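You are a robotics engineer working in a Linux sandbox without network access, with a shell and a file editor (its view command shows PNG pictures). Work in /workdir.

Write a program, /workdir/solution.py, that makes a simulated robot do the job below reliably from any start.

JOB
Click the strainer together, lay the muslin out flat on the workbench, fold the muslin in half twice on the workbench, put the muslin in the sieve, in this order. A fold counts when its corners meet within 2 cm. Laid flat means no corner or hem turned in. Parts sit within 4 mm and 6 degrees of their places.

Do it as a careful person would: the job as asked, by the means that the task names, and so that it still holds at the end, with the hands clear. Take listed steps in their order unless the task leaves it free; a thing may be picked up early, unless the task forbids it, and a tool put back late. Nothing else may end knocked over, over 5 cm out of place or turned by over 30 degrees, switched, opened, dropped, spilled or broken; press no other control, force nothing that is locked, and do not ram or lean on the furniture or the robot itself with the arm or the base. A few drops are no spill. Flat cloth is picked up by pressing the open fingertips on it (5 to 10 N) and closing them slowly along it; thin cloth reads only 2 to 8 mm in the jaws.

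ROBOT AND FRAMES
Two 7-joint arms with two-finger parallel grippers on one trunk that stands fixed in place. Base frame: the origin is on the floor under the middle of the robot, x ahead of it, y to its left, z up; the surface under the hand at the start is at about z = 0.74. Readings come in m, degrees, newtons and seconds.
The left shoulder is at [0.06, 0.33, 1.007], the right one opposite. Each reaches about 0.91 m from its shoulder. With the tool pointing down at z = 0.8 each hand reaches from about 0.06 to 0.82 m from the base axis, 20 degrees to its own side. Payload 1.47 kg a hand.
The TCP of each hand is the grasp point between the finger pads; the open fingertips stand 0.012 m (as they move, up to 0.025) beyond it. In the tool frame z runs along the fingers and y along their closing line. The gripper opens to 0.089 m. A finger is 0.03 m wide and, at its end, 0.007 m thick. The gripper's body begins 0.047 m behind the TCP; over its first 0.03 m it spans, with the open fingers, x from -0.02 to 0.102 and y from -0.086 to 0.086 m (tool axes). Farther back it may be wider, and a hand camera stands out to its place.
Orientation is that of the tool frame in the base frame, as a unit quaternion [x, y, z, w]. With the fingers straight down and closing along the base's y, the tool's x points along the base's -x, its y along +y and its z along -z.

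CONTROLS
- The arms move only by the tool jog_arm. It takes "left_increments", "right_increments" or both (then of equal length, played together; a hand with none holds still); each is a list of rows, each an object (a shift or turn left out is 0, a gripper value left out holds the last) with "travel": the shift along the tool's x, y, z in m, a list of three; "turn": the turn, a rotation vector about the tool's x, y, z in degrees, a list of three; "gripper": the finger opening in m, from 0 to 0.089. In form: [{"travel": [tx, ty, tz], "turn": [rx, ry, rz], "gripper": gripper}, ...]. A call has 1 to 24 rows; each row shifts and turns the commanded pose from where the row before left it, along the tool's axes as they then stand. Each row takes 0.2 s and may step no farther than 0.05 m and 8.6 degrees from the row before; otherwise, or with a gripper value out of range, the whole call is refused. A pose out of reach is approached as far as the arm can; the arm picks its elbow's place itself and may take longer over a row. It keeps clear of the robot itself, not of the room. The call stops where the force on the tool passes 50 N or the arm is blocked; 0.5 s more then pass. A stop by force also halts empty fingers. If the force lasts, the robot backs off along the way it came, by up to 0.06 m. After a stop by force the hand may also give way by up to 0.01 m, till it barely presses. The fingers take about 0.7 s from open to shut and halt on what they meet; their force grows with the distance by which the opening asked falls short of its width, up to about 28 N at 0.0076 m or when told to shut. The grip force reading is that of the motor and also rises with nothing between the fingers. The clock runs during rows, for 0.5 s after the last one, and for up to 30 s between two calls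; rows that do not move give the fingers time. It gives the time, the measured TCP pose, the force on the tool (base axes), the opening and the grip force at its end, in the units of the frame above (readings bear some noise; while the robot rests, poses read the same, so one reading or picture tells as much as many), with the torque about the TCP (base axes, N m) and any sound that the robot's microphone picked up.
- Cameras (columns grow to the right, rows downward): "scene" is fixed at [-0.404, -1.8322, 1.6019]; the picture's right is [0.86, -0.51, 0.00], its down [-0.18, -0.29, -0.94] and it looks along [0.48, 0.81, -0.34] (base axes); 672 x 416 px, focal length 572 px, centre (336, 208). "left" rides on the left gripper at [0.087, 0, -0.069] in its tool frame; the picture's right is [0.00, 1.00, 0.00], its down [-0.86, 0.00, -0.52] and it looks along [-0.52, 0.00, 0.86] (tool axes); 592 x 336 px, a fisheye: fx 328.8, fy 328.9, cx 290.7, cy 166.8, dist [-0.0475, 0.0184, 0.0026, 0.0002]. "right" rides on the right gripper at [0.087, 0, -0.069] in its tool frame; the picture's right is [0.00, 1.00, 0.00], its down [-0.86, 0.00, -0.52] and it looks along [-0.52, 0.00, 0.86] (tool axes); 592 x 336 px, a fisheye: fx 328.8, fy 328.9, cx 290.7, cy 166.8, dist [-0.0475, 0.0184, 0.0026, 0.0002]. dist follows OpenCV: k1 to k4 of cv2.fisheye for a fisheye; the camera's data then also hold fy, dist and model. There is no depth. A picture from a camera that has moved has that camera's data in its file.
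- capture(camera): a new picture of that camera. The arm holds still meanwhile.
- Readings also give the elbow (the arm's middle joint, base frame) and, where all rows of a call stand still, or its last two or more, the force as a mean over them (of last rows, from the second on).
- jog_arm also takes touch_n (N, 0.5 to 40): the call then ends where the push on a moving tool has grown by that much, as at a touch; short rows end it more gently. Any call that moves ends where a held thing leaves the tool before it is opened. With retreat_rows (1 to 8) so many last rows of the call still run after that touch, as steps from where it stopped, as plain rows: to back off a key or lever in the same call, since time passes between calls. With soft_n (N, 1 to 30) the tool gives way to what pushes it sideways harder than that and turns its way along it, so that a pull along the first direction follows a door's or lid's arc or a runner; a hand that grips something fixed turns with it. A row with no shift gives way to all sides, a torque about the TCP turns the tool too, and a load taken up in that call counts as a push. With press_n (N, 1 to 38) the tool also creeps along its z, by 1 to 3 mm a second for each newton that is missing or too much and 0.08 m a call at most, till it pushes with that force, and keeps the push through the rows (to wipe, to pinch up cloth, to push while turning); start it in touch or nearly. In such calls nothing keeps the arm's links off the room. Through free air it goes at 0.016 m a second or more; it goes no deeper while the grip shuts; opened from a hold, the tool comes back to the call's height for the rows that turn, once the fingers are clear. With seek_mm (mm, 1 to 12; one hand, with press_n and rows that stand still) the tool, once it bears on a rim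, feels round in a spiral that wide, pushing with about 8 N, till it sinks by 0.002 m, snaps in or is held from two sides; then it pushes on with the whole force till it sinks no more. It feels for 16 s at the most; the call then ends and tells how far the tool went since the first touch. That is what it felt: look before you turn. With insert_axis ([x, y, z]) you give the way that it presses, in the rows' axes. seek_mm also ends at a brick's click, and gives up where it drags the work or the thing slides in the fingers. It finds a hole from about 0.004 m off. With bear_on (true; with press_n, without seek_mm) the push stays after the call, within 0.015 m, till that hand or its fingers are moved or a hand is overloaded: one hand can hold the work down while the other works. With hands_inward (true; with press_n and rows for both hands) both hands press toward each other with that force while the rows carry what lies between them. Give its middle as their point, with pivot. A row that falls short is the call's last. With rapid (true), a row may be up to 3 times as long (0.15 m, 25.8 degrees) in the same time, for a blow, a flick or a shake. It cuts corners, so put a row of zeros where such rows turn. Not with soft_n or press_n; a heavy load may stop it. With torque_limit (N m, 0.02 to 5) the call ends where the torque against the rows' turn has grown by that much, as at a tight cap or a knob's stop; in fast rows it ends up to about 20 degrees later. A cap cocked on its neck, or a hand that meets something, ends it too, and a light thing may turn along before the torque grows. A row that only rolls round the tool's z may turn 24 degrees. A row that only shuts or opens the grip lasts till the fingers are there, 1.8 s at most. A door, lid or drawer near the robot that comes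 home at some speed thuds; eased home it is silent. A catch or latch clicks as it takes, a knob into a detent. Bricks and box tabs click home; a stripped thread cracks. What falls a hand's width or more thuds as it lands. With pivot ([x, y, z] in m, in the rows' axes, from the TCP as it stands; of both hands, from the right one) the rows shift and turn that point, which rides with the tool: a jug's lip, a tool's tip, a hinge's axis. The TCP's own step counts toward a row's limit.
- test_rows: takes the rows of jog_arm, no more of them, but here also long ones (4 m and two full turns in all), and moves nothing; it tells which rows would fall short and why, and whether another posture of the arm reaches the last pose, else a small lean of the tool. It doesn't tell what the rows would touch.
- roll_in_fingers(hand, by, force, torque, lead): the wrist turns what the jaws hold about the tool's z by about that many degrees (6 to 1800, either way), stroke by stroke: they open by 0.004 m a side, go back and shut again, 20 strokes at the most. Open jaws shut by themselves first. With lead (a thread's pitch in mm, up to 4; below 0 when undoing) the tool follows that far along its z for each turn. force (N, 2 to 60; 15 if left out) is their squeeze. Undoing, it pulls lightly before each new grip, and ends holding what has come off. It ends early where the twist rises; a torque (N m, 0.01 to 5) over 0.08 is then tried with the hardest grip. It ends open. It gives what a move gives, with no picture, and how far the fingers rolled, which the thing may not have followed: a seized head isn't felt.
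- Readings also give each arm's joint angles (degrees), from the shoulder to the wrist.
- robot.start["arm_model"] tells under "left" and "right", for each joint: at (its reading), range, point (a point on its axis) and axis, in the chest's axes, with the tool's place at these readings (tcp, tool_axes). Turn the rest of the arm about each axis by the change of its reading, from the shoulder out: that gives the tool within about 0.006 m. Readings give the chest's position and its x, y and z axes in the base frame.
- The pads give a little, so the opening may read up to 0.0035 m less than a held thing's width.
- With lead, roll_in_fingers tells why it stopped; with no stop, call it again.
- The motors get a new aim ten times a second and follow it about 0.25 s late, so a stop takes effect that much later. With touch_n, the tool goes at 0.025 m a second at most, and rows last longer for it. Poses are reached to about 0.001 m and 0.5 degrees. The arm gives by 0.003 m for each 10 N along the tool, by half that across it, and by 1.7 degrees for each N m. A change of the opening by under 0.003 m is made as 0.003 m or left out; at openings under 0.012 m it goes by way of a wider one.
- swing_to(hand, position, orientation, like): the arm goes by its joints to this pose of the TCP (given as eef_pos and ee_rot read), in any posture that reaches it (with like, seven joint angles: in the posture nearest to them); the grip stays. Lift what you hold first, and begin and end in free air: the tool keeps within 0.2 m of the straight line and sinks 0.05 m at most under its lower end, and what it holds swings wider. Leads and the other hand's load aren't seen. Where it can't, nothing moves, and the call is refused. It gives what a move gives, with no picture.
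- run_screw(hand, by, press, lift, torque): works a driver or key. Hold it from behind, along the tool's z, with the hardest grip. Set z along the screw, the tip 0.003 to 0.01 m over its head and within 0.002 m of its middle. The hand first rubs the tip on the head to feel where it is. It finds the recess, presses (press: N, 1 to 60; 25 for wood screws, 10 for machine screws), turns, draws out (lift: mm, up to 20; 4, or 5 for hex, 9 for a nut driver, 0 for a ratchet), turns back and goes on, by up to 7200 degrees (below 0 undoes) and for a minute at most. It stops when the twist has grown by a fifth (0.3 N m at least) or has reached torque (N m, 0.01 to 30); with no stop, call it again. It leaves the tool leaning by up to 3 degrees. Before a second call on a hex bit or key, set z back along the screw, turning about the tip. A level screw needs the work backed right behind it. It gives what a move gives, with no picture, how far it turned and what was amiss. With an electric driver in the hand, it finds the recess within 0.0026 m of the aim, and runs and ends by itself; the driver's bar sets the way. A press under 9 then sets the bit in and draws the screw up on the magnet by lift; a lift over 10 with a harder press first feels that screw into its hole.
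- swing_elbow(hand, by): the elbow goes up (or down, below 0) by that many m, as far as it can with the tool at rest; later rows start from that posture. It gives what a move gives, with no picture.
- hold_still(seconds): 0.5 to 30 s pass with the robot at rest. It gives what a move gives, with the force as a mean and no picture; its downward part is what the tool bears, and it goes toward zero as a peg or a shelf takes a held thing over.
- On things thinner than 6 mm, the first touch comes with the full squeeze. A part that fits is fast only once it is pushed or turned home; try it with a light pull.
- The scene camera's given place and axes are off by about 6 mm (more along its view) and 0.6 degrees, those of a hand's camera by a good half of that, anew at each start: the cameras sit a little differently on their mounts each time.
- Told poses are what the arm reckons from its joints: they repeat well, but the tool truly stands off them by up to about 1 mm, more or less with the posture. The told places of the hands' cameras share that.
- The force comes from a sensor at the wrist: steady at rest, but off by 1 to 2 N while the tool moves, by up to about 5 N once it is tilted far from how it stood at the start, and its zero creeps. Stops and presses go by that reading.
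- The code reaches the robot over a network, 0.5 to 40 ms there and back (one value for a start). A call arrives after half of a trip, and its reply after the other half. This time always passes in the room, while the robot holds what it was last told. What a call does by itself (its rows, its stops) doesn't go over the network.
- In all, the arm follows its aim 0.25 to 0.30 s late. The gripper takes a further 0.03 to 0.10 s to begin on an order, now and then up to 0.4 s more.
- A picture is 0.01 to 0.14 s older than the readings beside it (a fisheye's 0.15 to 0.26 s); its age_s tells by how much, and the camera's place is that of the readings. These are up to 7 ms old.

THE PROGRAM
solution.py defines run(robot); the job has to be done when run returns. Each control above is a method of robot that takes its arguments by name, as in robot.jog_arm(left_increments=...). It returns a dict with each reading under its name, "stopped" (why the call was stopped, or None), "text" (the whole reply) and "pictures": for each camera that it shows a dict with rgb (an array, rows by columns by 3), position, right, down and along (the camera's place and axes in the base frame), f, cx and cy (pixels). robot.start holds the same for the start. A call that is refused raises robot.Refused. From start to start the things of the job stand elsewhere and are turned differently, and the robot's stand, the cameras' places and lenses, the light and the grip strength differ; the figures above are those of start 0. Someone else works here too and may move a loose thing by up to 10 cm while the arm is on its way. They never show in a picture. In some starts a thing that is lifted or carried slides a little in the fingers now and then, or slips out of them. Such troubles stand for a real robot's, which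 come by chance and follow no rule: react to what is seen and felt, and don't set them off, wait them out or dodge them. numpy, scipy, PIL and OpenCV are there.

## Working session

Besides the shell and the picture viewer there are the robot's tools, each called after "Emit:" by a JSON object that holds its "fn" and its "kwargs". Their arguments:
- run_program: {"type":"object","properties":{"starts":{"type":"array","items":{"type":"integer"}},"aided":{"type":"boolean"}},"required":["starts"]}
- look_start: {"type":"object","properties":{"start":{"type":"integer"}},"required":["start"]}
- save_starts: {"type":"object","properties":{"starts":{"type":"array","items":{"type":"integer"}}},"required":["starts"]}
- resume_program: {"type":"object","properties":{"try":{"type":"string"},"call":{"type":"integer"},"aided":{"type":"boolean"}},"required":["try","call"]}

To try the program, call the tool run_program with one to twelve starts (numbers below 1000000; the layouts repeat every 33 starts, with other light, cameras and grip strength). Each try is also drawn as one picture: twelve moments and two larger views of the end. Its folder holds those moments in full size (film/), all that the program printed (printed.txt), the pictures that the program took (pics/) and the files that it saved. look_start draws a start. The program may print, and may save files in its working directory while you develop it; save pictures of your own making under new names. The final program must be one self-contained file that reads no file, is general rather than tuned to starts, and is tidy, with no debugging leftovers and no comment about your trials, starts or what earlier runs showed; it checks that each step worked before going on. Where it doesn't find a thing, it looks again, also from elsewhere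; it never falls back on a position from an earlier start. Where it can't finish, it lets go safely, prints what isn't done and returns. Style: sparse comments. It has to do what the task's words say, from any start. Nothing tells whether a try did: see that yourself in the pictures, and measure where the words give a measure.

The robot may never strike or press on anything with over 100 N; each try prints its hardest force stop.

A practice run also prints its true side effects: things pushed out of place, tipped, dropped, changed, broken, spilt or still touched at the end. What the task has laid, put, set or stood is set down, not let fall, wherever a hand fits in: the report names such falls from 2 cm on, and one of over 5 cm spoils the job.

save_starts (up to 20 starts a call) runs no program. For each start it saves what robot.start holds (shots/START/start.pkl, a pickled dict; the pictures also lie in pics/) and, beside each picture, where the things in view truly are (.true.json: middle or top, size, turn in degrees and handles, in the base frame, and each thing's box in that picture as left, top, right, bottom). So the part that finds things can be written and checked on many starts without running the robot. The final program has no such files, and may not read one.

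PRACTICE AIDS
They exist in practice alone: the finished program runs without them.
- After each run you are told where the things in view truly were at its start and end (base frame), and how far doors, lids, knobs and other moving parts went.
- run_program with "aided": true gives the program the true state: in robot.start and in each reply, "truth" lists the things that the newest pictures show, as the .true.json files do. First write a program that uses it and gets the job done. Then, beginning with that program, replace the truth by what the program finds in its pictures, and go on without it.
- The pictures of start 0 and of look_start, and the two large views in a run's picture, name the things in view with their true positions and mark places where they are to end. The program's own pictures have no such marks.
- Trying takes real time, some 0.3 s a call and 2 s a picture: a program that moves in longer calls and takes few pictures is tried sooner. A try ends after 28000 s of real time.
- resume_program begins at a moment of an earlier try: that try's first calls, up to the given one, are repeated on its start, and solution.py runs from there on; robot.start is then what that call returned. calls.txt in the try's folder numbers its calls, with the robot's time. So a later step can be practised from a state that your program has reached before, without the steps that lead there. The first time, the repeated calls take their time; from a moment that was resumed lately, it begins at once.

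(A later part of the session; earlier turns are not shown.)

View /workdir/runs/094_start1224/film.png

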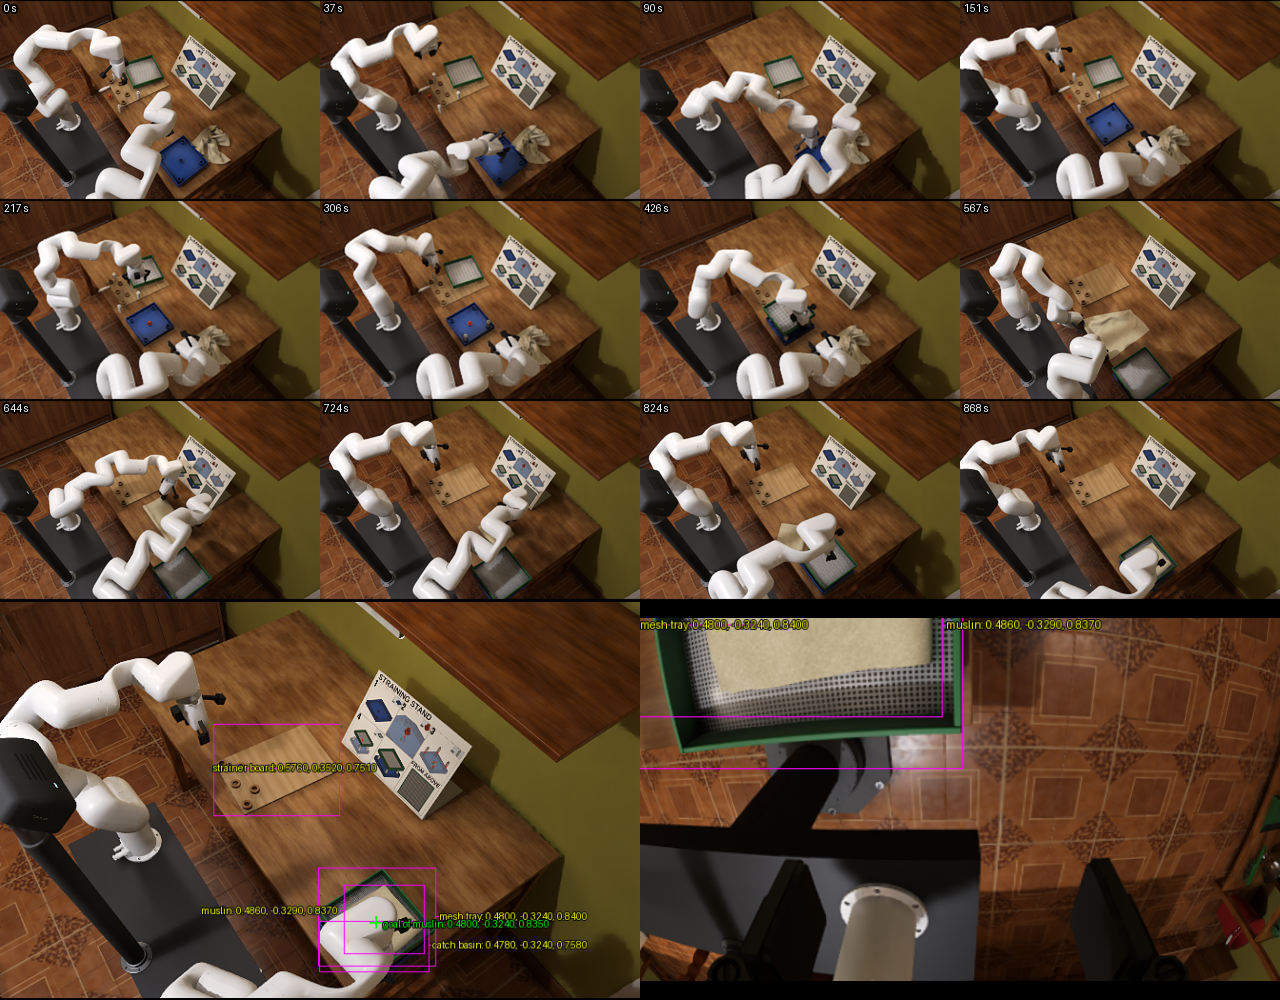

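```bash
cd /workdir; cat src/c_find.py src/d_arm.py
```

```text
CELL = 0.002
CORNER = np.array([0.10, -0.80])
GRID = np.moveaxis(np.mgrid[:460, :860], 0, -1) * CELL + CORNER


def cell_of(points):
    """Column and row of places on the bench in the maps."""
    return ((np.asarray(points)[..., :2] - CORNER) / CELL)[..., ::-1]


def disc(radius):
    n = 2 * round(radius / CELL) + 1
    return cv2.getStructuringElement(cv2.MORPH_ELLIPSE, (n, n))


def top_views(views, colour, z, blockers=(), flattest=0.5):
    """Each view's colour as a map of the plane at height z; nan where it is not seen."""
    maps = []
    points = xyz(GRID[::4, ::4] + 1.5 * CELL, z)
    for view in views:
        uv = np.dstack([view.project(points), unit(view.pose()[0] - points)[..., 2]]).astype(np.float32)
        u, v, steep = cv2.split(cv2.resize(uv, GRID.shape[1::-1]))
        shown = (cv2.remap(view.visible(blockers), u, v, cv2.INTER_LINEAR) > 0.99) & (steep > flattest)
        maps.append(np.where(shown, cv2.remap(getattr(view, colour), u, v, cv2.INTER_LINEAR), np.nan))
    return np.array(maps, np.float32)


def agreed(maps, least=1, unseen=0.0):
    """The lowest value among the views, so that glare and things at other heights drop out."""
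    return np.where(np.isfinite(maps).sum(0) >= least, np.fmin.reduce(maps), np.float32(unseen))


def depth_in(mask):
    return cv2.distanceTransform(np.uint8(mask), cv2.DIST_L2, 5) * CELL


def patches(mask, radius):
    """The parts of the mask that have room for a disc of this radius, parted at their necks."""
    mask = ndimage.binary_fill_holes(cv2.morphologyEx(np.uint8(mask), cv2.MORPH_CLOSE, disc(0.004)))
    cores, count = ndimage.label(depth_in(mask) > radius)
    distance, nearest = ndimage.distance_transform_edt(cores == 0, CELL, return_indices=True)
    owner = cores[tuple(nearest)] * mask * (distance < radius + 0.08)
    return [ndimage.binary_propagation(cores == i, mask=owner == i) for i in range(1, count + 1)]


def peaks(score, floor, apart, most):
    score, found = score.copy(), []
    while len(found) < most and score.max() > floor:
        found.append(GRID[np.unravel_index(score.argmax(), score.shape)])
        score[norm(GRID - found[-1]) < apart] = floor
    return found


def match_pattern(maps, pattern, yaws, penalty=0.0):
    """Score, yaw and place at which the maps best show the pattern's (high, low) pairs of regions."""
    count = np.isfinite(maps[:, ::2, ::2]).sum(0)
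    seen, known = np.float32(np.nansum(maps[:, ::2, ::2], 0) / np.maximum(count, 1)), np.float32(count > 0)
    offsets = xyz(np.moveaxis(np.mgrid[-62:63, -62:63], 0, -1) * 2 * CELL, 0)
    tries = []
    for yaw in yaws:
        score = -penalty
        for pair in pattern(offsets @ spin(yaw)):
            high, low, n_high, n_low = (cv2.filter2D(image, -1, region / region.sum(), borderType=cv2.BORDER_CONSTANT)
                                        for image in (seen, known) for region in pair)
            score = score + high * n_low - low * n_high
        tries.append((score.max(), yaw, GRID[::2, ::2][np.unravel_index(score.argmax(), score.shape)]))
    return max(tries)


def find_square(kind, views, foot, freedom, blockers=()):
    """The basin or the tray, standing at about the given height."""
    def pattern(q):
        out = np.abs(q).max(-1)
        return [(np.abs(out - 0.106) < 0.008, np.abs(out - 0.126) < 0.008)]

    maps = top_views(views, kind.colour, foot + kind.length - 0.004, blockers)
    score, yaw, xy = match_pattern(maps, pattern, range(-45, 45, 5))
    body = fit(Body(kind, xyz(xy, foot), spin(yaw)), views, freedom, (14, 8, 4, 2.5, 2), blockers)
    return body if score > 0.12 and body.match > 0.2 else None


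def follow(basin, before, after, blockers):
    """Where the basin has gone between two pictures from one place, going by the look of its rim."""
    side = lattice(np.arange(0.101, 0.116, 0.0015), np.arange(-0.11, 0.11, 0.005), [BASIN.length])
    rim = np.concatenate([side @ spin(a) for a in range(0, 360, 90)])
    wanted = sample(before.detail, before.project(basin.place(rim)))
    visible = after.visible(blockers)

    def rated(body):
        uv = after.project(body.place(rim))
        shown = sample(visible, uv) > 0.99
        likeness = unit(wanted[shown]) @ unit(sample(after.detail, uv[shown]))
        return Body(BASIN, body.p, body.R, likeness * min(1, shown.mean() / 0.3))

    def climb(body):
        for step in (0.002, 0.002, 0.001, 0.001, 0.0005, 0.0003):
            moves = lattice(*[[-step, 0, step]] * 3)
            body = max((rated(body.moved(xyz(m, 0), UP * m[2] * 500)) for m in moves), key=lambda b: b.match)
        return body

    starts = [basin]
    if rough := find_square(BASIN, [after], BENCH, 'xyw', blockers):
        rough = Body(BASIN, rough.p, spin(basin.yaw + wrap(rough.yaw - basin.yaw, 90)))
        shifts = lattice(np.arange(-4, 5, 2), np.arange(-24, 25, 2), [0]) / 1000
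        starts.append(max((rated(rough.moved(rough.R @ shift)) for shift in shifts), key=lambda b: b.match))
    best = max(map(climb, starts), key=lambda b: b.match)
    return best if best.match > 0.45 else None


def find_board(views, tray, basin):
    """The board near the tray; whatever is much paler than wood is left out."""
    def pattern(q):
        out = (np.abs(q) - PLANK.points[-1])[..., :2].max(-1)
        ring = norm(q[:, :, None] - RINGS).min(-1)
        return [(np.abs(out + 0.008) < 0.007, np.abs(out - 0.008) < 0.007), ((ring > 0.019) & (ring < 0.026), ring < 0.017)]

    maps = top_views(views, 'tan', BOARD + 0.003, [tray, basin])
    away = ramp(norm(GRID[::2, ::2] - tray.p[:2]), 0.2, 1.2)
    score, yaw, xy = match_pattern(np.where(maps < 0.99, maps, np.nan), pattern, range(-60, 61, 3), away)
    return fit(Body(PLANK, xyz(xy, BENCH), spin(yaw)), views, 'xyw', (5, 2.5), [tray, basin]) if score > 0.15 else None


def find_rim(views, axis, within, span, blockers):
    """Where the bench ends along x (axis 0) or y (axis 1): the straight edge that all views put in one place."""
    steps = 0
    for colour in ('tone', 'pale'):
        maps = np.moveaxis(top_views(views, colour, BENCH, blockers), 1 + axis, 1)
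        across = CORNER[1 - axis] + CELL * np.arange(maps.shape[2])
        maps = maps[:, :, (across > span[0]) & (across < span[1])]
        steps = steps + np.abs(ndimage.gaussian_filter(maps, (0, 1, 6), (0, 1, 0), truncate=2.5))
    seen = np.isfinite(steps).sum(0) > 1
    score = np.sqrt(np.minimum(agreed(steps, 2), 0.2)).sum(1) / (seen.sum(1) + 10)
    along = CORNER[axis] + CELL * np.arange(len(score))
    i = np.where((along > within[0]) & (along < within[1]), score, 0).argmax()
    a, b, c = score[i - 1:i + 2] ** 2
    if b < 0.01:
        raise Failed('the edge of the workbench is not seen')
    log('rim', np.round(score[i], 2), np.round(np.where((along > within[0]) & (along < within[1]) & (abs(along - along[i]) > 0.008), score, 0).max(), 2))  #D
    return along[i] + CELL * np.clip((c - a) / max(4 * b - 2 * a - 2 * c, 1e-9), -1, 1)


def coverage(body, views, blockers):
    """How well the body's colour fills its silhouette and stops there."""
    scores = []
    for view in views:
        inside = np.zeros(view.rgb.shape[:2], np.uint8)
        for piece in body.kind.pieces:
            fill_hull(inside, view.project(body.place(piece)), 1)
        shown = view.visible(blockers) > 0
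        if (shown & (inside > 0)).sum() > max(60, 0.7 * inside.sum()):
            colour = view.plastic if body.kind is LEG else view.red
            width = 2 * round(0.008 * view.f[0] / norm(view.pose()[0] - body.centre)) + 3
            around = cv2.dilate(inside, np.ones((width, width))) > cv2.dilate(inside, np.ones((3, 3)))
            scores.append(colour[shown & (inside > 0)].mean() - colour[shown & around].sum() / inside.sum())
    return np.mean(scores) if scores else 0.0


def resting(kind, xy, tilt, direction, support):
    R = turn(np.cross(UP, toward(direction)) * tilt)
    return Body(kind, xyz(xy[:2] - R[:2, 2] * kind.length / 2, support - (kind.points @ R[2]).min()), R)


def best_fit(guesses, views, blockers):
    """The guess that fits best when slid about on its support; its match then includes the coverage."""
    bodies = [fit(guess, views, 'xyw' if guess.tilt > 1 else 'xy', (8, 4, 2), blockers) for guess in guesses]
    for body in bodies:
        body.match += coverage(body, views, blockers)
    return max(bodies, key=lambda body: body.match)


def find_parts(kind, views, blockers, floor):
    """All loose legs or plugs that the views show, the surest first."""
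    def apart(a, b):
        first, second = (part.place(np.linspace(0, UP * kind.length, 12)) for part in (a, b))
        return norm(first[:, None] - second).min() > 0.014

    found, low = [], np.float32(cv2.dilate(floor, disc(0.02)) < BENCH + 0.04)
    for z in (BENCH + 0.078, BENCH + 0.018) if kind is LEG else (BENCH + 0.018,):
        seen = agreed(top_views(views, 'plastic' if kind is LEG else 'red', z, blockers), 2)
        smooth = cv2.GaussianBlur(seen, (0, 0), 2.5)
        labels = ndimage.label(smooth > 0.1)[0]
        score = (smooth - 1.5 * cv2.GaussianBlur(seen, (0, 0), 14)) * low
        for xy in peaks(score, 0.12, 0.03, 30):
            blob = GRID[labels == sample(labels, np.round(cell_of(xy)))]
            if np.ptp(blob, axis=0).max() > 0.2 or any(norm(xyz(xy, z) - other.centre) < 0.025 for other in found):
                continue
            if kind is PLUG:
                attitudes = [(tilt, a) for tilt in kind.rests for a in range(0, 360 if tilt else 1, 60)]
            elif z > BENCH + 0.05:
                attitudes = [(0, 0)]
            else:
                xy = blob.mean(0)
                along = heading(np.linalg.svd(blob - xy, full_matrices=False)[2][0])
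                attitudes = [(90, along), (90, along + 180)]
            support = min(sample(floor, cell_of(xy)), BOARD)
            body = best_fit([resting(kind, xy, *attitude, support) for attitude in attitudes], views, blockers)
            if body.match > (0.55 if body.tilt < 1 else 0.85) and sample(low, cell_of(body.centre)):
                found.append(body)
    found.sort(key=lambda body: -body.match)
    return [a for i, a in enumerate(found) if all(apart(a, b) for b in found[:i])]


def refit_part(part, views, blockers, supports):
    """The part as close views show it, or None if it is no longer there."""
    kind, xy, along = part.kind, part.centre, heading(part.axis)
    if kind is PLUG:
        attitudes = [(tilt, along + a) for tilt in kind.rests for a in range(0, 360 if tilt else 1, 45)]
    else:
        attitudes = [(0, 0)] if part.tilt < 30 else [(90, along), (90, along + 180)]
    best = best_fit([resting(kind, xy, *a, z) for a in attitudes for z in supports], views, blockers)
    best = best_fit([best], views, blockers)
    free = fit(best, views, 'xyzuvw' if best.tilt > 1 else 'xyz', (8, 4, 2), blockers)
    free.match += coverage(free, views, blockers)
    log('refit', best.centre, round(best.tilt), round(best.match, 2), 'free', free.centre, round(free.tilt), round(free.match, 2))  #D
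    best = free if free.match > best.match + 0.25 else best
    return best if best.match > 0.55 else None


# ---------------------------------------------------------------- moving

Pose = namedtuple('Pose', 'p R opening', defaults=(None,))


def raised(pose, by):
    return pose._replace(p=pose.p + UP * by)


def lean_and_yaw(R):
    lean = swing(-UP, R[:, 2])
    return lean, heading(-(turn(-lean) @ R)[:, 0])


def look_pose(target, distance, yaw, lean=0.0):
    """The hand pose whose camera sees the target along a ray that leans so far from the vertical."""
    R = ori(yaw, 25 - lean)
    return Pose(np.asarray(target) - R @ (turn([0, -25, 0]) @ UP * distance + CAMERA), R, OPEN)


class Rig:
    """The robot's controls and its latest readings."""

    def __init__(self, robot):
        self.robot, self.read = robot, dict(robot.start)
        self.snapped = False
        self.arms = self.left, self.right = [Arm(self, name, robot.start['arm_model'][name]) for name in HANDS]

    def call(self, control, **arguments):
        try:
            reply = getattr(self.robot, control)(**arguments)
        except self.robot.Refused as refusal:
            raise Failed(f'{control} was refused: {refusal}')
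        self.read.update(reply)
        self.snapped |= 'snap' in str(reply.get('heard'))
        return reply

    def play(self, paths, **options):
        """Runs one row per pose; tells whether a touch ended it."""
        rows = {arm.name + '_increments': arm.rows(path) for arm, path in paths.items()}
        for i in range(0, len(next(iter(paths.values()))), 24):
            reply = self.call('jog_arm', **{key: value[i:i + 24] for key, value in rows.items()}, **options)
            stopped = reply['stopped']
            if stopped and options and 'left the tool' not in stopped:
                return True
            if stopped:
                raise Failed(stopped)
            for arm, path in paths.items():
                if 'out of reach' in reply['text'] and norm(arm.p - path[:i + 24][-1].p) > 0.008:
                    raise Short(f'the {arm.name} hand fell short')
        return False

    def go(self, ways, step=0.04, **options):
        """Moves each arm through its list of poses, all in step."""
        paths = {arm: [arm.pose] for arm in ways}
        for goals in zip(*ways.values()):
            legs = [(path, path[-1], goal, turn_of(goal.R @ path[-1].R.T)) for path, goal in zip(paths.values(), goals)]
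            count = 1 + int(max(max(norm(b.p - a.p) / step, norm(vector) / 8) for _, a, b, vector in legs))
            for path, a, b, vector in legs:
                path += [Pose(a.p + (b.p - a.p) * t, turn(vector * t) @ a.R, b.opening) for t in np.arange(1, count + 1) / count]
        return self.play({arm: path[1:] for arm, path in paths.items()}, **options)

    def glide(self, goals, step=0.045):
        """Moves the arms together, each wrist turning the way that its range allows."""
        count = max(len(arm.between(arm.pose, goal, step)) for arm, goal in goals.items()) - 1
        self.play({arm: arm.between(arm.pose, goal, step, count)[1:] for arm, goal in goals.items()})


class Arm:
    def __init__(self, rig, name, model):
        self.rig, self.name, self.camera = rig, name, Camera()
        chest, origin = np.array(rig.read['chest axes']), np.array(rig.read['chest position'])
        self.zero, self.limits = np.array(model['at']), np.array(model['range'])
        self.pivots, self.axes = model['point'] @ chest + origin, unit(model['axis'] @ chest)
        self.home = Pose(model['tcp'] @ chest + origin, (model['tool_axes'] @ chest).T)
        self.shoulder = self.pivots[0]
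        self.rest = Pose(np.array([0.42, self.shoulder[1], BENCH + 0.33]), ori(180))

    p = property(lambda self: np.array(self.rig.read[self.name + '_eef_pos'], float))
    R = property(lambda self: Rotation.from_quat(self.rig.read[self.name + '_ee_rot']).as_matrix())
    pose = property(lambda self: Pose(self.p, self.R))
    opening = property(lambda self: self.rig.read[self.name + '_opening'])
    force = property(lambda self: np.array(self.rig.read[self.name + '_contact_force'], float))
    joints = property(lambda self: np.array(self.rig.read[self.name + '_joint angles'], float))
    holding = property(lambda self: 0.0003 < self.opening < 0.086 and self.rig.read[self.name + '_grip_force'] > 8)

    def hand(self):
        return Body(HAND, self.p, self.R)

    def forward(self, joints):
        R, t, pivots, axes = np.eye(3), np.zeros(3), [], []
        for pivot, axis, angle in zip(self.pivots, self.axes, joints - self.zero):
            pivots.append(R @ pivot + t)
            axes.append(R @ axis)
            R = R @ turn(axis * angle)
            t = pivots[-1] - R @ pivot
        return R @ self.home.p + t, R @ self.home.R, np.array(pivots), np.array(axes)

    def posture(self, pose, spare=1.0):
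        """Joint angles, elbow up, that reach the pose with room to spare, or None."""
        wrist = pose.p - pose.R[:, 2] * WRIST - self.shoulder
        if norm(wrist[:2]) < 0.11 * spare or norm((pose.p - self.shoulder)[:2]) < 0.205 or norm(wrist) > 0.73 - 0.01 * spare:
            return None
        q = np.array([heading(wrist) * np.sign(self.axes[0][2]), 10, 0, 115, 0, 55, 0.0])
        _, R, _, axes = self.forward(q)
        q[6] = wrap(lean_and_yaw(pose.R)[1] - lean_and_yaw(R)[1]) * np.sign(axes[6][2])
        ease = np.array([1, 1, 0.15, 1, 1, 1, 1])
        for _ in range(40):
            p, R, pivots, axes = self.forward(q)
            error = np.r_[pose.p - p, 0.2 * np.radians(turn_of(pose.R @ R.T))]
            if norm(error) < 5e-4:
                room = np.minimum(q - self.limits[:, 0], self.limits[:, 1] - q)
                return q if (room > np.array([10, 10, 10, 4, 10, 10, 10]) * spare).all() else None
            J = np.c_[np.cross(axes, p - pivots), 0.2 * axes].T * ease
            change = np.degrees(ease * (J.T @ np.linalg.solve(J @ J.T + 2e-4 * np.eye(6), error)))
            q = q + change * min(1, 20 / np.abs(change).max())
        return None

    def reaches(self, *poses):
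        return all(self.posture(pose) is not None for pose in poses)

    def leaned(self, point, R, beyond=0.0, room=0.0):
        """The pose with `point` so far beyond the TCP, leaning no more than the reach needs."""
        sideways = np.cross(unit(xyz(point - self.shoulder, 0)), UP)
        for lean in (0, 8, -8, 16, -16, 24, 32, 40, 48):
            tool = turn(sideways * lean) @ R
            pose = Pose(point - tool[:, 2] * beyond, tool)
            if self.reaches(pose, raised(pose, room)):
                return pose
        raise Failed(f'{np.round(point, 2)} is out of reach')

    def outward(self, point):
        """The yaw in the middle of the wrist's range over this point."""
        return heading(point[:2] - self.shoulder[:2]) + 180

    def yaw_at(self, joints):
        """The tool's yaw, counted on through the wrist's range without wrapping."""
        _, R, _, axes = self.forward(joints * [1, 1, 1, 1, 1, 1, 0])
        rough = lean_and_yaw(R)[1] % 360 + joints[6] * np.sign(axes[6][2])
        return rough + wrap(lean_and_yaw(self.forward(joints)[1])[1] - rough)

    def between(self, start, goal, step, least=1):
        """Poses along the straight line that keep the wrist within its range."""
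        postures = [self.joints if norm(start.p - self.p) < 0.1 else self.posture(start, 0), self.posture(goal, 0)]
        if any(q is None for q in postures):
            raise Failed(f'{np.round(goal.p, 2)} is out of reach')
        a, b = (np.r_[pose.p, lean_and_yaw(pose.R)[0], self.yaw_at(q)] for pose, q in zip((start, goal), postures))
        count = 1 + int(max(norm(b[:3] - a[:3]) / step, norm(b[3:] - a[3:]) / 7.5, least - 1))
        return [Pose(x[:3], turn(x[3:6]) @ ori(x[6]), goal.opening) for x in np.linspace(a, b, count, False)] + [goal]

    def rows(self, path):
        rows = []
        for a, b in zip([self.pose] + path, path):
            rows.append({'travel': (a.R.T @ (b.p - a.p)).tolist(), 'turn': turn_of(a.R.T @ b.R).tolist()})
            if b.opening is not None:
                rows[-1]['gripper'] = float(np.clip(b.opening, 0, OPEN))
        return rows

    def move(self, *poses, **options):
        return self.rig.go({self: poses}, **options)

    def grip(self, opening):
        self.rig.call('jog_arm', **{self.name + '_increments': [{'gripper': float(opening)}]})

    def swing_to(self, pose):
        posture = self.posture(pose)
        self.rig.call('swing_to', hand=self.name, position=pose.p.tolist(),
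                      orientation=Rotation.from_matrix(pose.R).as_quat().tolist(),
                      **({} if posture is None else {'like': posture.tolist()}))

    def unwind(self):
        """Brings the arm, high up, into its plain elbow-up posture."""
        for share, height in (0, 0.15), (0.2, 0.26), (0.2, 0.26):
            if self.p[2] < BENCH + height - 0.04:
                ease = self.forward(self.joints)[3][6] * (np.clip(self.joints[6], -135, 135) - self.joints[6]) * (share > 0)
                with suppress(Short):
                    self.move(Pose(xyz(self.p + (self.rest.p - self.p) * share, BENCH + height), turn(ease) @ self.R))
        for _ in range(2):
            with suppress(Failed):
                return self.swing_to(self.rest)
            with suppress(Short):
                self.move(Pose(xyz((self.p + self.rest.p) / 2, BENCH + 0.38), turn(-lean_and_yaw(self.R)[0] / 3) @ self.R))
        self.swing_to(self.rest)

    def loosen(self):
        if abs(self.joints[0]) > 100 or abs(self.joints[2]) > 70 or self.joints[5] < 0:
            self.unwind()

    def within_reach(self, pose):
        """The pose, drawn in as far as the arm needs."""
        inward = xyz(self.rest.p, min(pose.p[2], self.rest.p[2])) - pose.p
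        return next(filter(self.reaches, (pose._replace(p=pose.p + inward * t) for t in np.linspace(0, 1, 16))), pose)

    def travel(self, goal, over=BENCH + 0.19):
        """Goes up to a safe height, across, and down to the goal."""
        for last in (False, True):
            start, end = (raised(pose, max(0, over - pose.p[2])) for pose in (self.pose, goal))
            try:
                if start.p[2] > self.p[2] + 0.09:
                    self.move(start)
                return self.move(start, *self.between(start, self.within_reach(end), 0.045)[1:], goal, step=0.048)
            except Short:
                if last:
                    raise
                self.unwind()

    def press(self, force, rows=6, **options):
        """Pushes straight down."""
        self.rig.play({self: [self.pose] * rows}, press_n=force, insert_axis=(-self.R[2]).tolist(), **options)

    def look(self, pose=None):
        if pose:
            self.travel(self.within_reach(pose))
        self.rig.call('hold_still', seconds=0.5)
        return self.picture()

    def picture(self):
        picture = self.rig.call('capture', camera=self.name)['pictures'][self.name]
        return View(picture, self.camera, self.p, self.R, self.opening)

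    def look_round(self, point, height, rolls):
        """Pictures from above a point with the wrist rolled between them, so that the camera's offsets cancel."""
        rolls = sorted(rolls, reverse=self.yaw_at(self.joints) > self.outward(point))
        for lean in (0, 8, 16, 24, 32, 40):
            tilt = turn(np.cross(unit(xyz(point - self.shoulder, 0)), UP) * lean)
            poses = [Pose(point + tilt @ UP * height, tilt @ ori(self.outward(point) + roll), OPEN) for roll in rolls]
            poses = [pose._replace(p=np.maximum(pose.p, [0.31, -1, 0])) for pose in poses]
            if self.reaches(*poses, raised(poses[0], max(0, BENCH + 0.19 - poses[0].p[2]))):
                break
        views = [self.look(poses[0])]
        for change in np.diff(rolls):
            count = int(abs(change) / 23) + 1
            self.rig.call('jog_arm', **{self.name + '_increments': [{'turn': [0, 0, float(-change / count)]}] * count})
            views.append(self.look())
        return views
```

```bash
cd /workdir; cat src/e_bench.py
```

```text
# ---------------------------------------------------------------- the workbench

MARGINS = (0.0, 0.004, 0.010, 0.020)
HAND_BODY = np.concatenate([lattice(np.linspace(-0.02, 0.102, 9), np.linspace(-0.086, 0.086, 12), [-0.044, -0.08]),
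                            lattice([0.115], [-0.03, 0, 0.03], [-0.06, -0.10]),
                            cylinder(0.056, -0.08, -0.10, -0.13, -0.16), cylinder(0.065, -0.19, -0.22, -0.25, -0.29)])


@cache
def hand_points(opening):
    """Points on the hand, in the tool frame, as it closes from this opening on a part."""
    fingers = [lattice([-0.015, 0, 0.015], side * (opening / 2 + np.array([0, thickness])), [z])
               for side in (-1, 1) for z, thickness in ((tip(max(opening - 0.016, 0)), 0.007), (0.0, 0.013), (-0.025, 0.024))]
    return np.concatenate(fingers + [HAND_BODY])


class Bench:
    """What lies where."""

    def __init__(self, rig):
        self.rig = rig
        self.floor = np.full(GRID.shape[:2], BENCH, np.float32)
        self.heap = np.zeros(GRID.shape[:2], bool)
        self.basin = self.tray = self.board = self.front = self.side = None
        self.parts, self.filled, self.maps, self.basin_views, self.searches = [], set(), [], [], 0

    @property
    def seated(self):
        return [Body(LEG if i else PLUG, self.basin.place(SOCKETS[i]), np.eye(3)) for i in self.filled]

    def find_basin(self, arm, near):
        """Locates the basin from close above, and calibrates the hand's camera on it."""
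        for shift in (0, 0.2, -0.15):
            far = arm.look(look_pose(xyz(near[:2] + [0, shift], BENCH), 0.46, 180, -6))
            basin = find_square(BASIN, [far], BENCH, 'xyw')
            if basin:
                views = self.basin_views = arm.look_round(basin.p, 0.22, (-120, 0, 120))
                close = find_square(BASIN, views, BENCH, 'xyw')
                if close and norm(close.p - basin.p) < 0.015:
                    self.basin = fit(close, views + [far], 'xyw', (12, 6, 3, 2), calibrate=True)
                    check(self.basin, arm.camera.offset * [1000, 1000, 1000, 1, 1, 1])  #D
                    return views + [far]
        raise Failed('the basin is not found')

    def draped(self):
        """The point of the basin's rim that the muslin hangs over, or None."""
        spots = lattice(*[np.arange(-0.1055, 0.106, 0.001)] * 2, [BASIN.length])
        spots = self.basin.place(spots[np.abs(spots).max(1) > 0.09])
        spots = spots[sample(depth_in(~self.heap), cell_of(spots)) < 0.06]
        hits = sum(sample((1 - view.blue) * ramp(view.light, 0.1, 0.25) * view.clear, view.project(spots)) > 0.35
                   for view in self.basin_views)
        log('draped', len(spots), hits.sum())  #D
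        return hits @ spots / hits.sum() if hits.sum() > 15 else None

    def survey(self, shift=0.0):
        """Pictures of the left half of the bench."""
        spots = [((0.42, 0.14), 265, 5), ((0.60, 0.26), 265, 0), ((0.42, 0.44), 270, 0), ((0.58, 0.58), 270, -5),
                 ((0.62, 0.38), 180, -22), ((0.38, 0.36), 180, 5), ((0.48, 0.44), 95, 15)]
        return [self.rig.left.look(look_pose((x, y + shift, BENCH), 0.46, yaw, lean)) for (x, y), yaw, lean in spots]

    def explore(self):
        right = self.find_basin(self.rig.right, np.array([0.46, -0.27]))
        right.append(self.rig.right.look(look_pose((0.66, -0.27, BENCH), 0.42, 180, -28)))
        for shift in (0, 0.1, -0.1):
            left = self.survey(shift)
            self.tray = find_square(TRAY, left, BOARD, 'xyzw')
            if self.tray:
                self.tray = fit(self.tray, left, calibrate=True)
                self.board = find_board(left, self.tray, self.basin)
                if self.board:
                    break
        else:
            raise Failed('the tray on its board is not found')
        self.map_floor(left, right)
        self.take_stock(left, self.basin)

    def map_floor(self, left, right):
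        """The heights of all that stays put: bench, board, rings, and whatever else stands about."""
        blockers = [self.basin, self.tray]
        x, y, _ = self.basin.p
        self.front = find_rim(left + right, 0, (0.195, x - 0.06), (y, y + 0.9), blockers + [self.board])
        self.side = find_rim(right, 1, (y - 0.35, y - 0.06), (self.front, self.front + 0.6), blockers)
        check(self.tray), log('front', self.front, 'side', self.side, 'board', self.board.p, self.board.yaw)  #D

        blockers.append(self.board)
        pale = agreed(top_views(left + right, 'cloth', BENCH, blockers, 0.35)) > 0.5
        printed = np.fmax.reduce(top_views(left + right, 'blue', BENCH, blockers, 0.35)) > 0.8
        for patch in patches(pale & (GRID > [self.front + 0.1, self.side - 0.03]).all(-1), 0.03):
            log('patch', GRID[patch].mean(0), patch.sum() * CELL ** 2, printed[patch].mean())  #D
            if printed[patch].mean() > 0.03:
                self.floor += np.minimum(patch * 0.045 + depth_in(patch) * 2.5, 0.28)
            else:
                self.heap |= patch
        self.floor[(GRID[..., 0] < self.front) | (GRID[..., 1] < self.side)] = BENCH - 0.001
        self.floor[GRID[..., 0] < 0.175] = BENCH + 0.045
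        fill_hull(self.floor, cell_of(self.board.place(PLANK.points)), BOARD)
        for ring in self.board.place(RINGS):
            fill_hull(self.floor, cell_of(ring + cylinder(0.017, 0)), BENCH + 0.023)

    def take_stock(self, views, *empty):
        blockers = [self.tray, *self.seated, *empty]
        self.parts = []
        for kind, count in ((PLUG, 1), (LEG, 4)):
            count -= sum(part.kind is kind for part in self.seated)
            self.parts += find_parts(kind, views, blockers, self.floor + self.heap * np.float32(0.06))[:count] if count else []
        [check(part) for part in self.parts]  #D

    def in_basin(self, part):
        return np.abs((part.centre - self.basin.p) @ self.basin.R)[:2].max() < 0.11

    def supports(self, part):
        """The heights that the part may be resting on."""
        return (BENCH + 0.005,) if self.in_basin(part) else (BENCH, BOARD)

    def map_obstacles(self, but=None):
        heights = self.floor.copy()
        if but is not self.basin:
            heights += self.heap * 0.06
            for piece in [BASIN.points, slab(0.104, 0.004)] + [s + cylinder(0.013, 0.021) for s in SOCKETS[1:]]:
                fill_hull(heights, cell_of(self.basin.place(piece)), BENCH + piece[:, 2].max())
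        for body in [self.tray] + self.parts + (self.seated if but is not self.basin else []):
            for piece in body.kind.pieces if body is not but else ():
                layer = np.zeros_like(heights)
                fill_hull(layer, cell_of(body.place(piece)), body.place(piece)[:, 2].max())
                heights = np.maximum(heights, layer)
        self.maps = np.array([cv2.dilate(heights, disc(margin)) for margin in MARGINS])

    def overlap(self, points):
        """For each margin: how far the points would have to rise to be clear of everything."""
        column, row = np.clip(np.round(cell_of(points)).astype(int), 0, np.array(GRID.shape[1::-1]) - 1).T
        return (self.maps[:, row, column] - points[:, 2]).max(1)

    def free_spots(self, near, half):
        spots = lattice(np.arange(self.front + 0.09, 0.66, 0.035), np.arange(-0.1, 0.75, 0.035), [BENCH + 0.002])
        around = lattice(*[np.linspace(-half, half, 7)] * 2, [0])
        return sorted((p for p in spots if self.overlap(around + p)[-1] < 0), key=lambda p: norm(p - near))

    def tightness(self, pose, on_bench=False):
        """A cost for how near the hand comes to other things; infinite if it meets them."""
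        points = hand_points(pose.opening) @ pose.R.T + pose.p
        if on_bench:
            points[:, 2] = np.maximum(points[:, 2] - 0.004, BENCH + 0.008)
        return (0, 8, 30, 150, np.inf)[(self.overlap(points) > 0).sum()]
```

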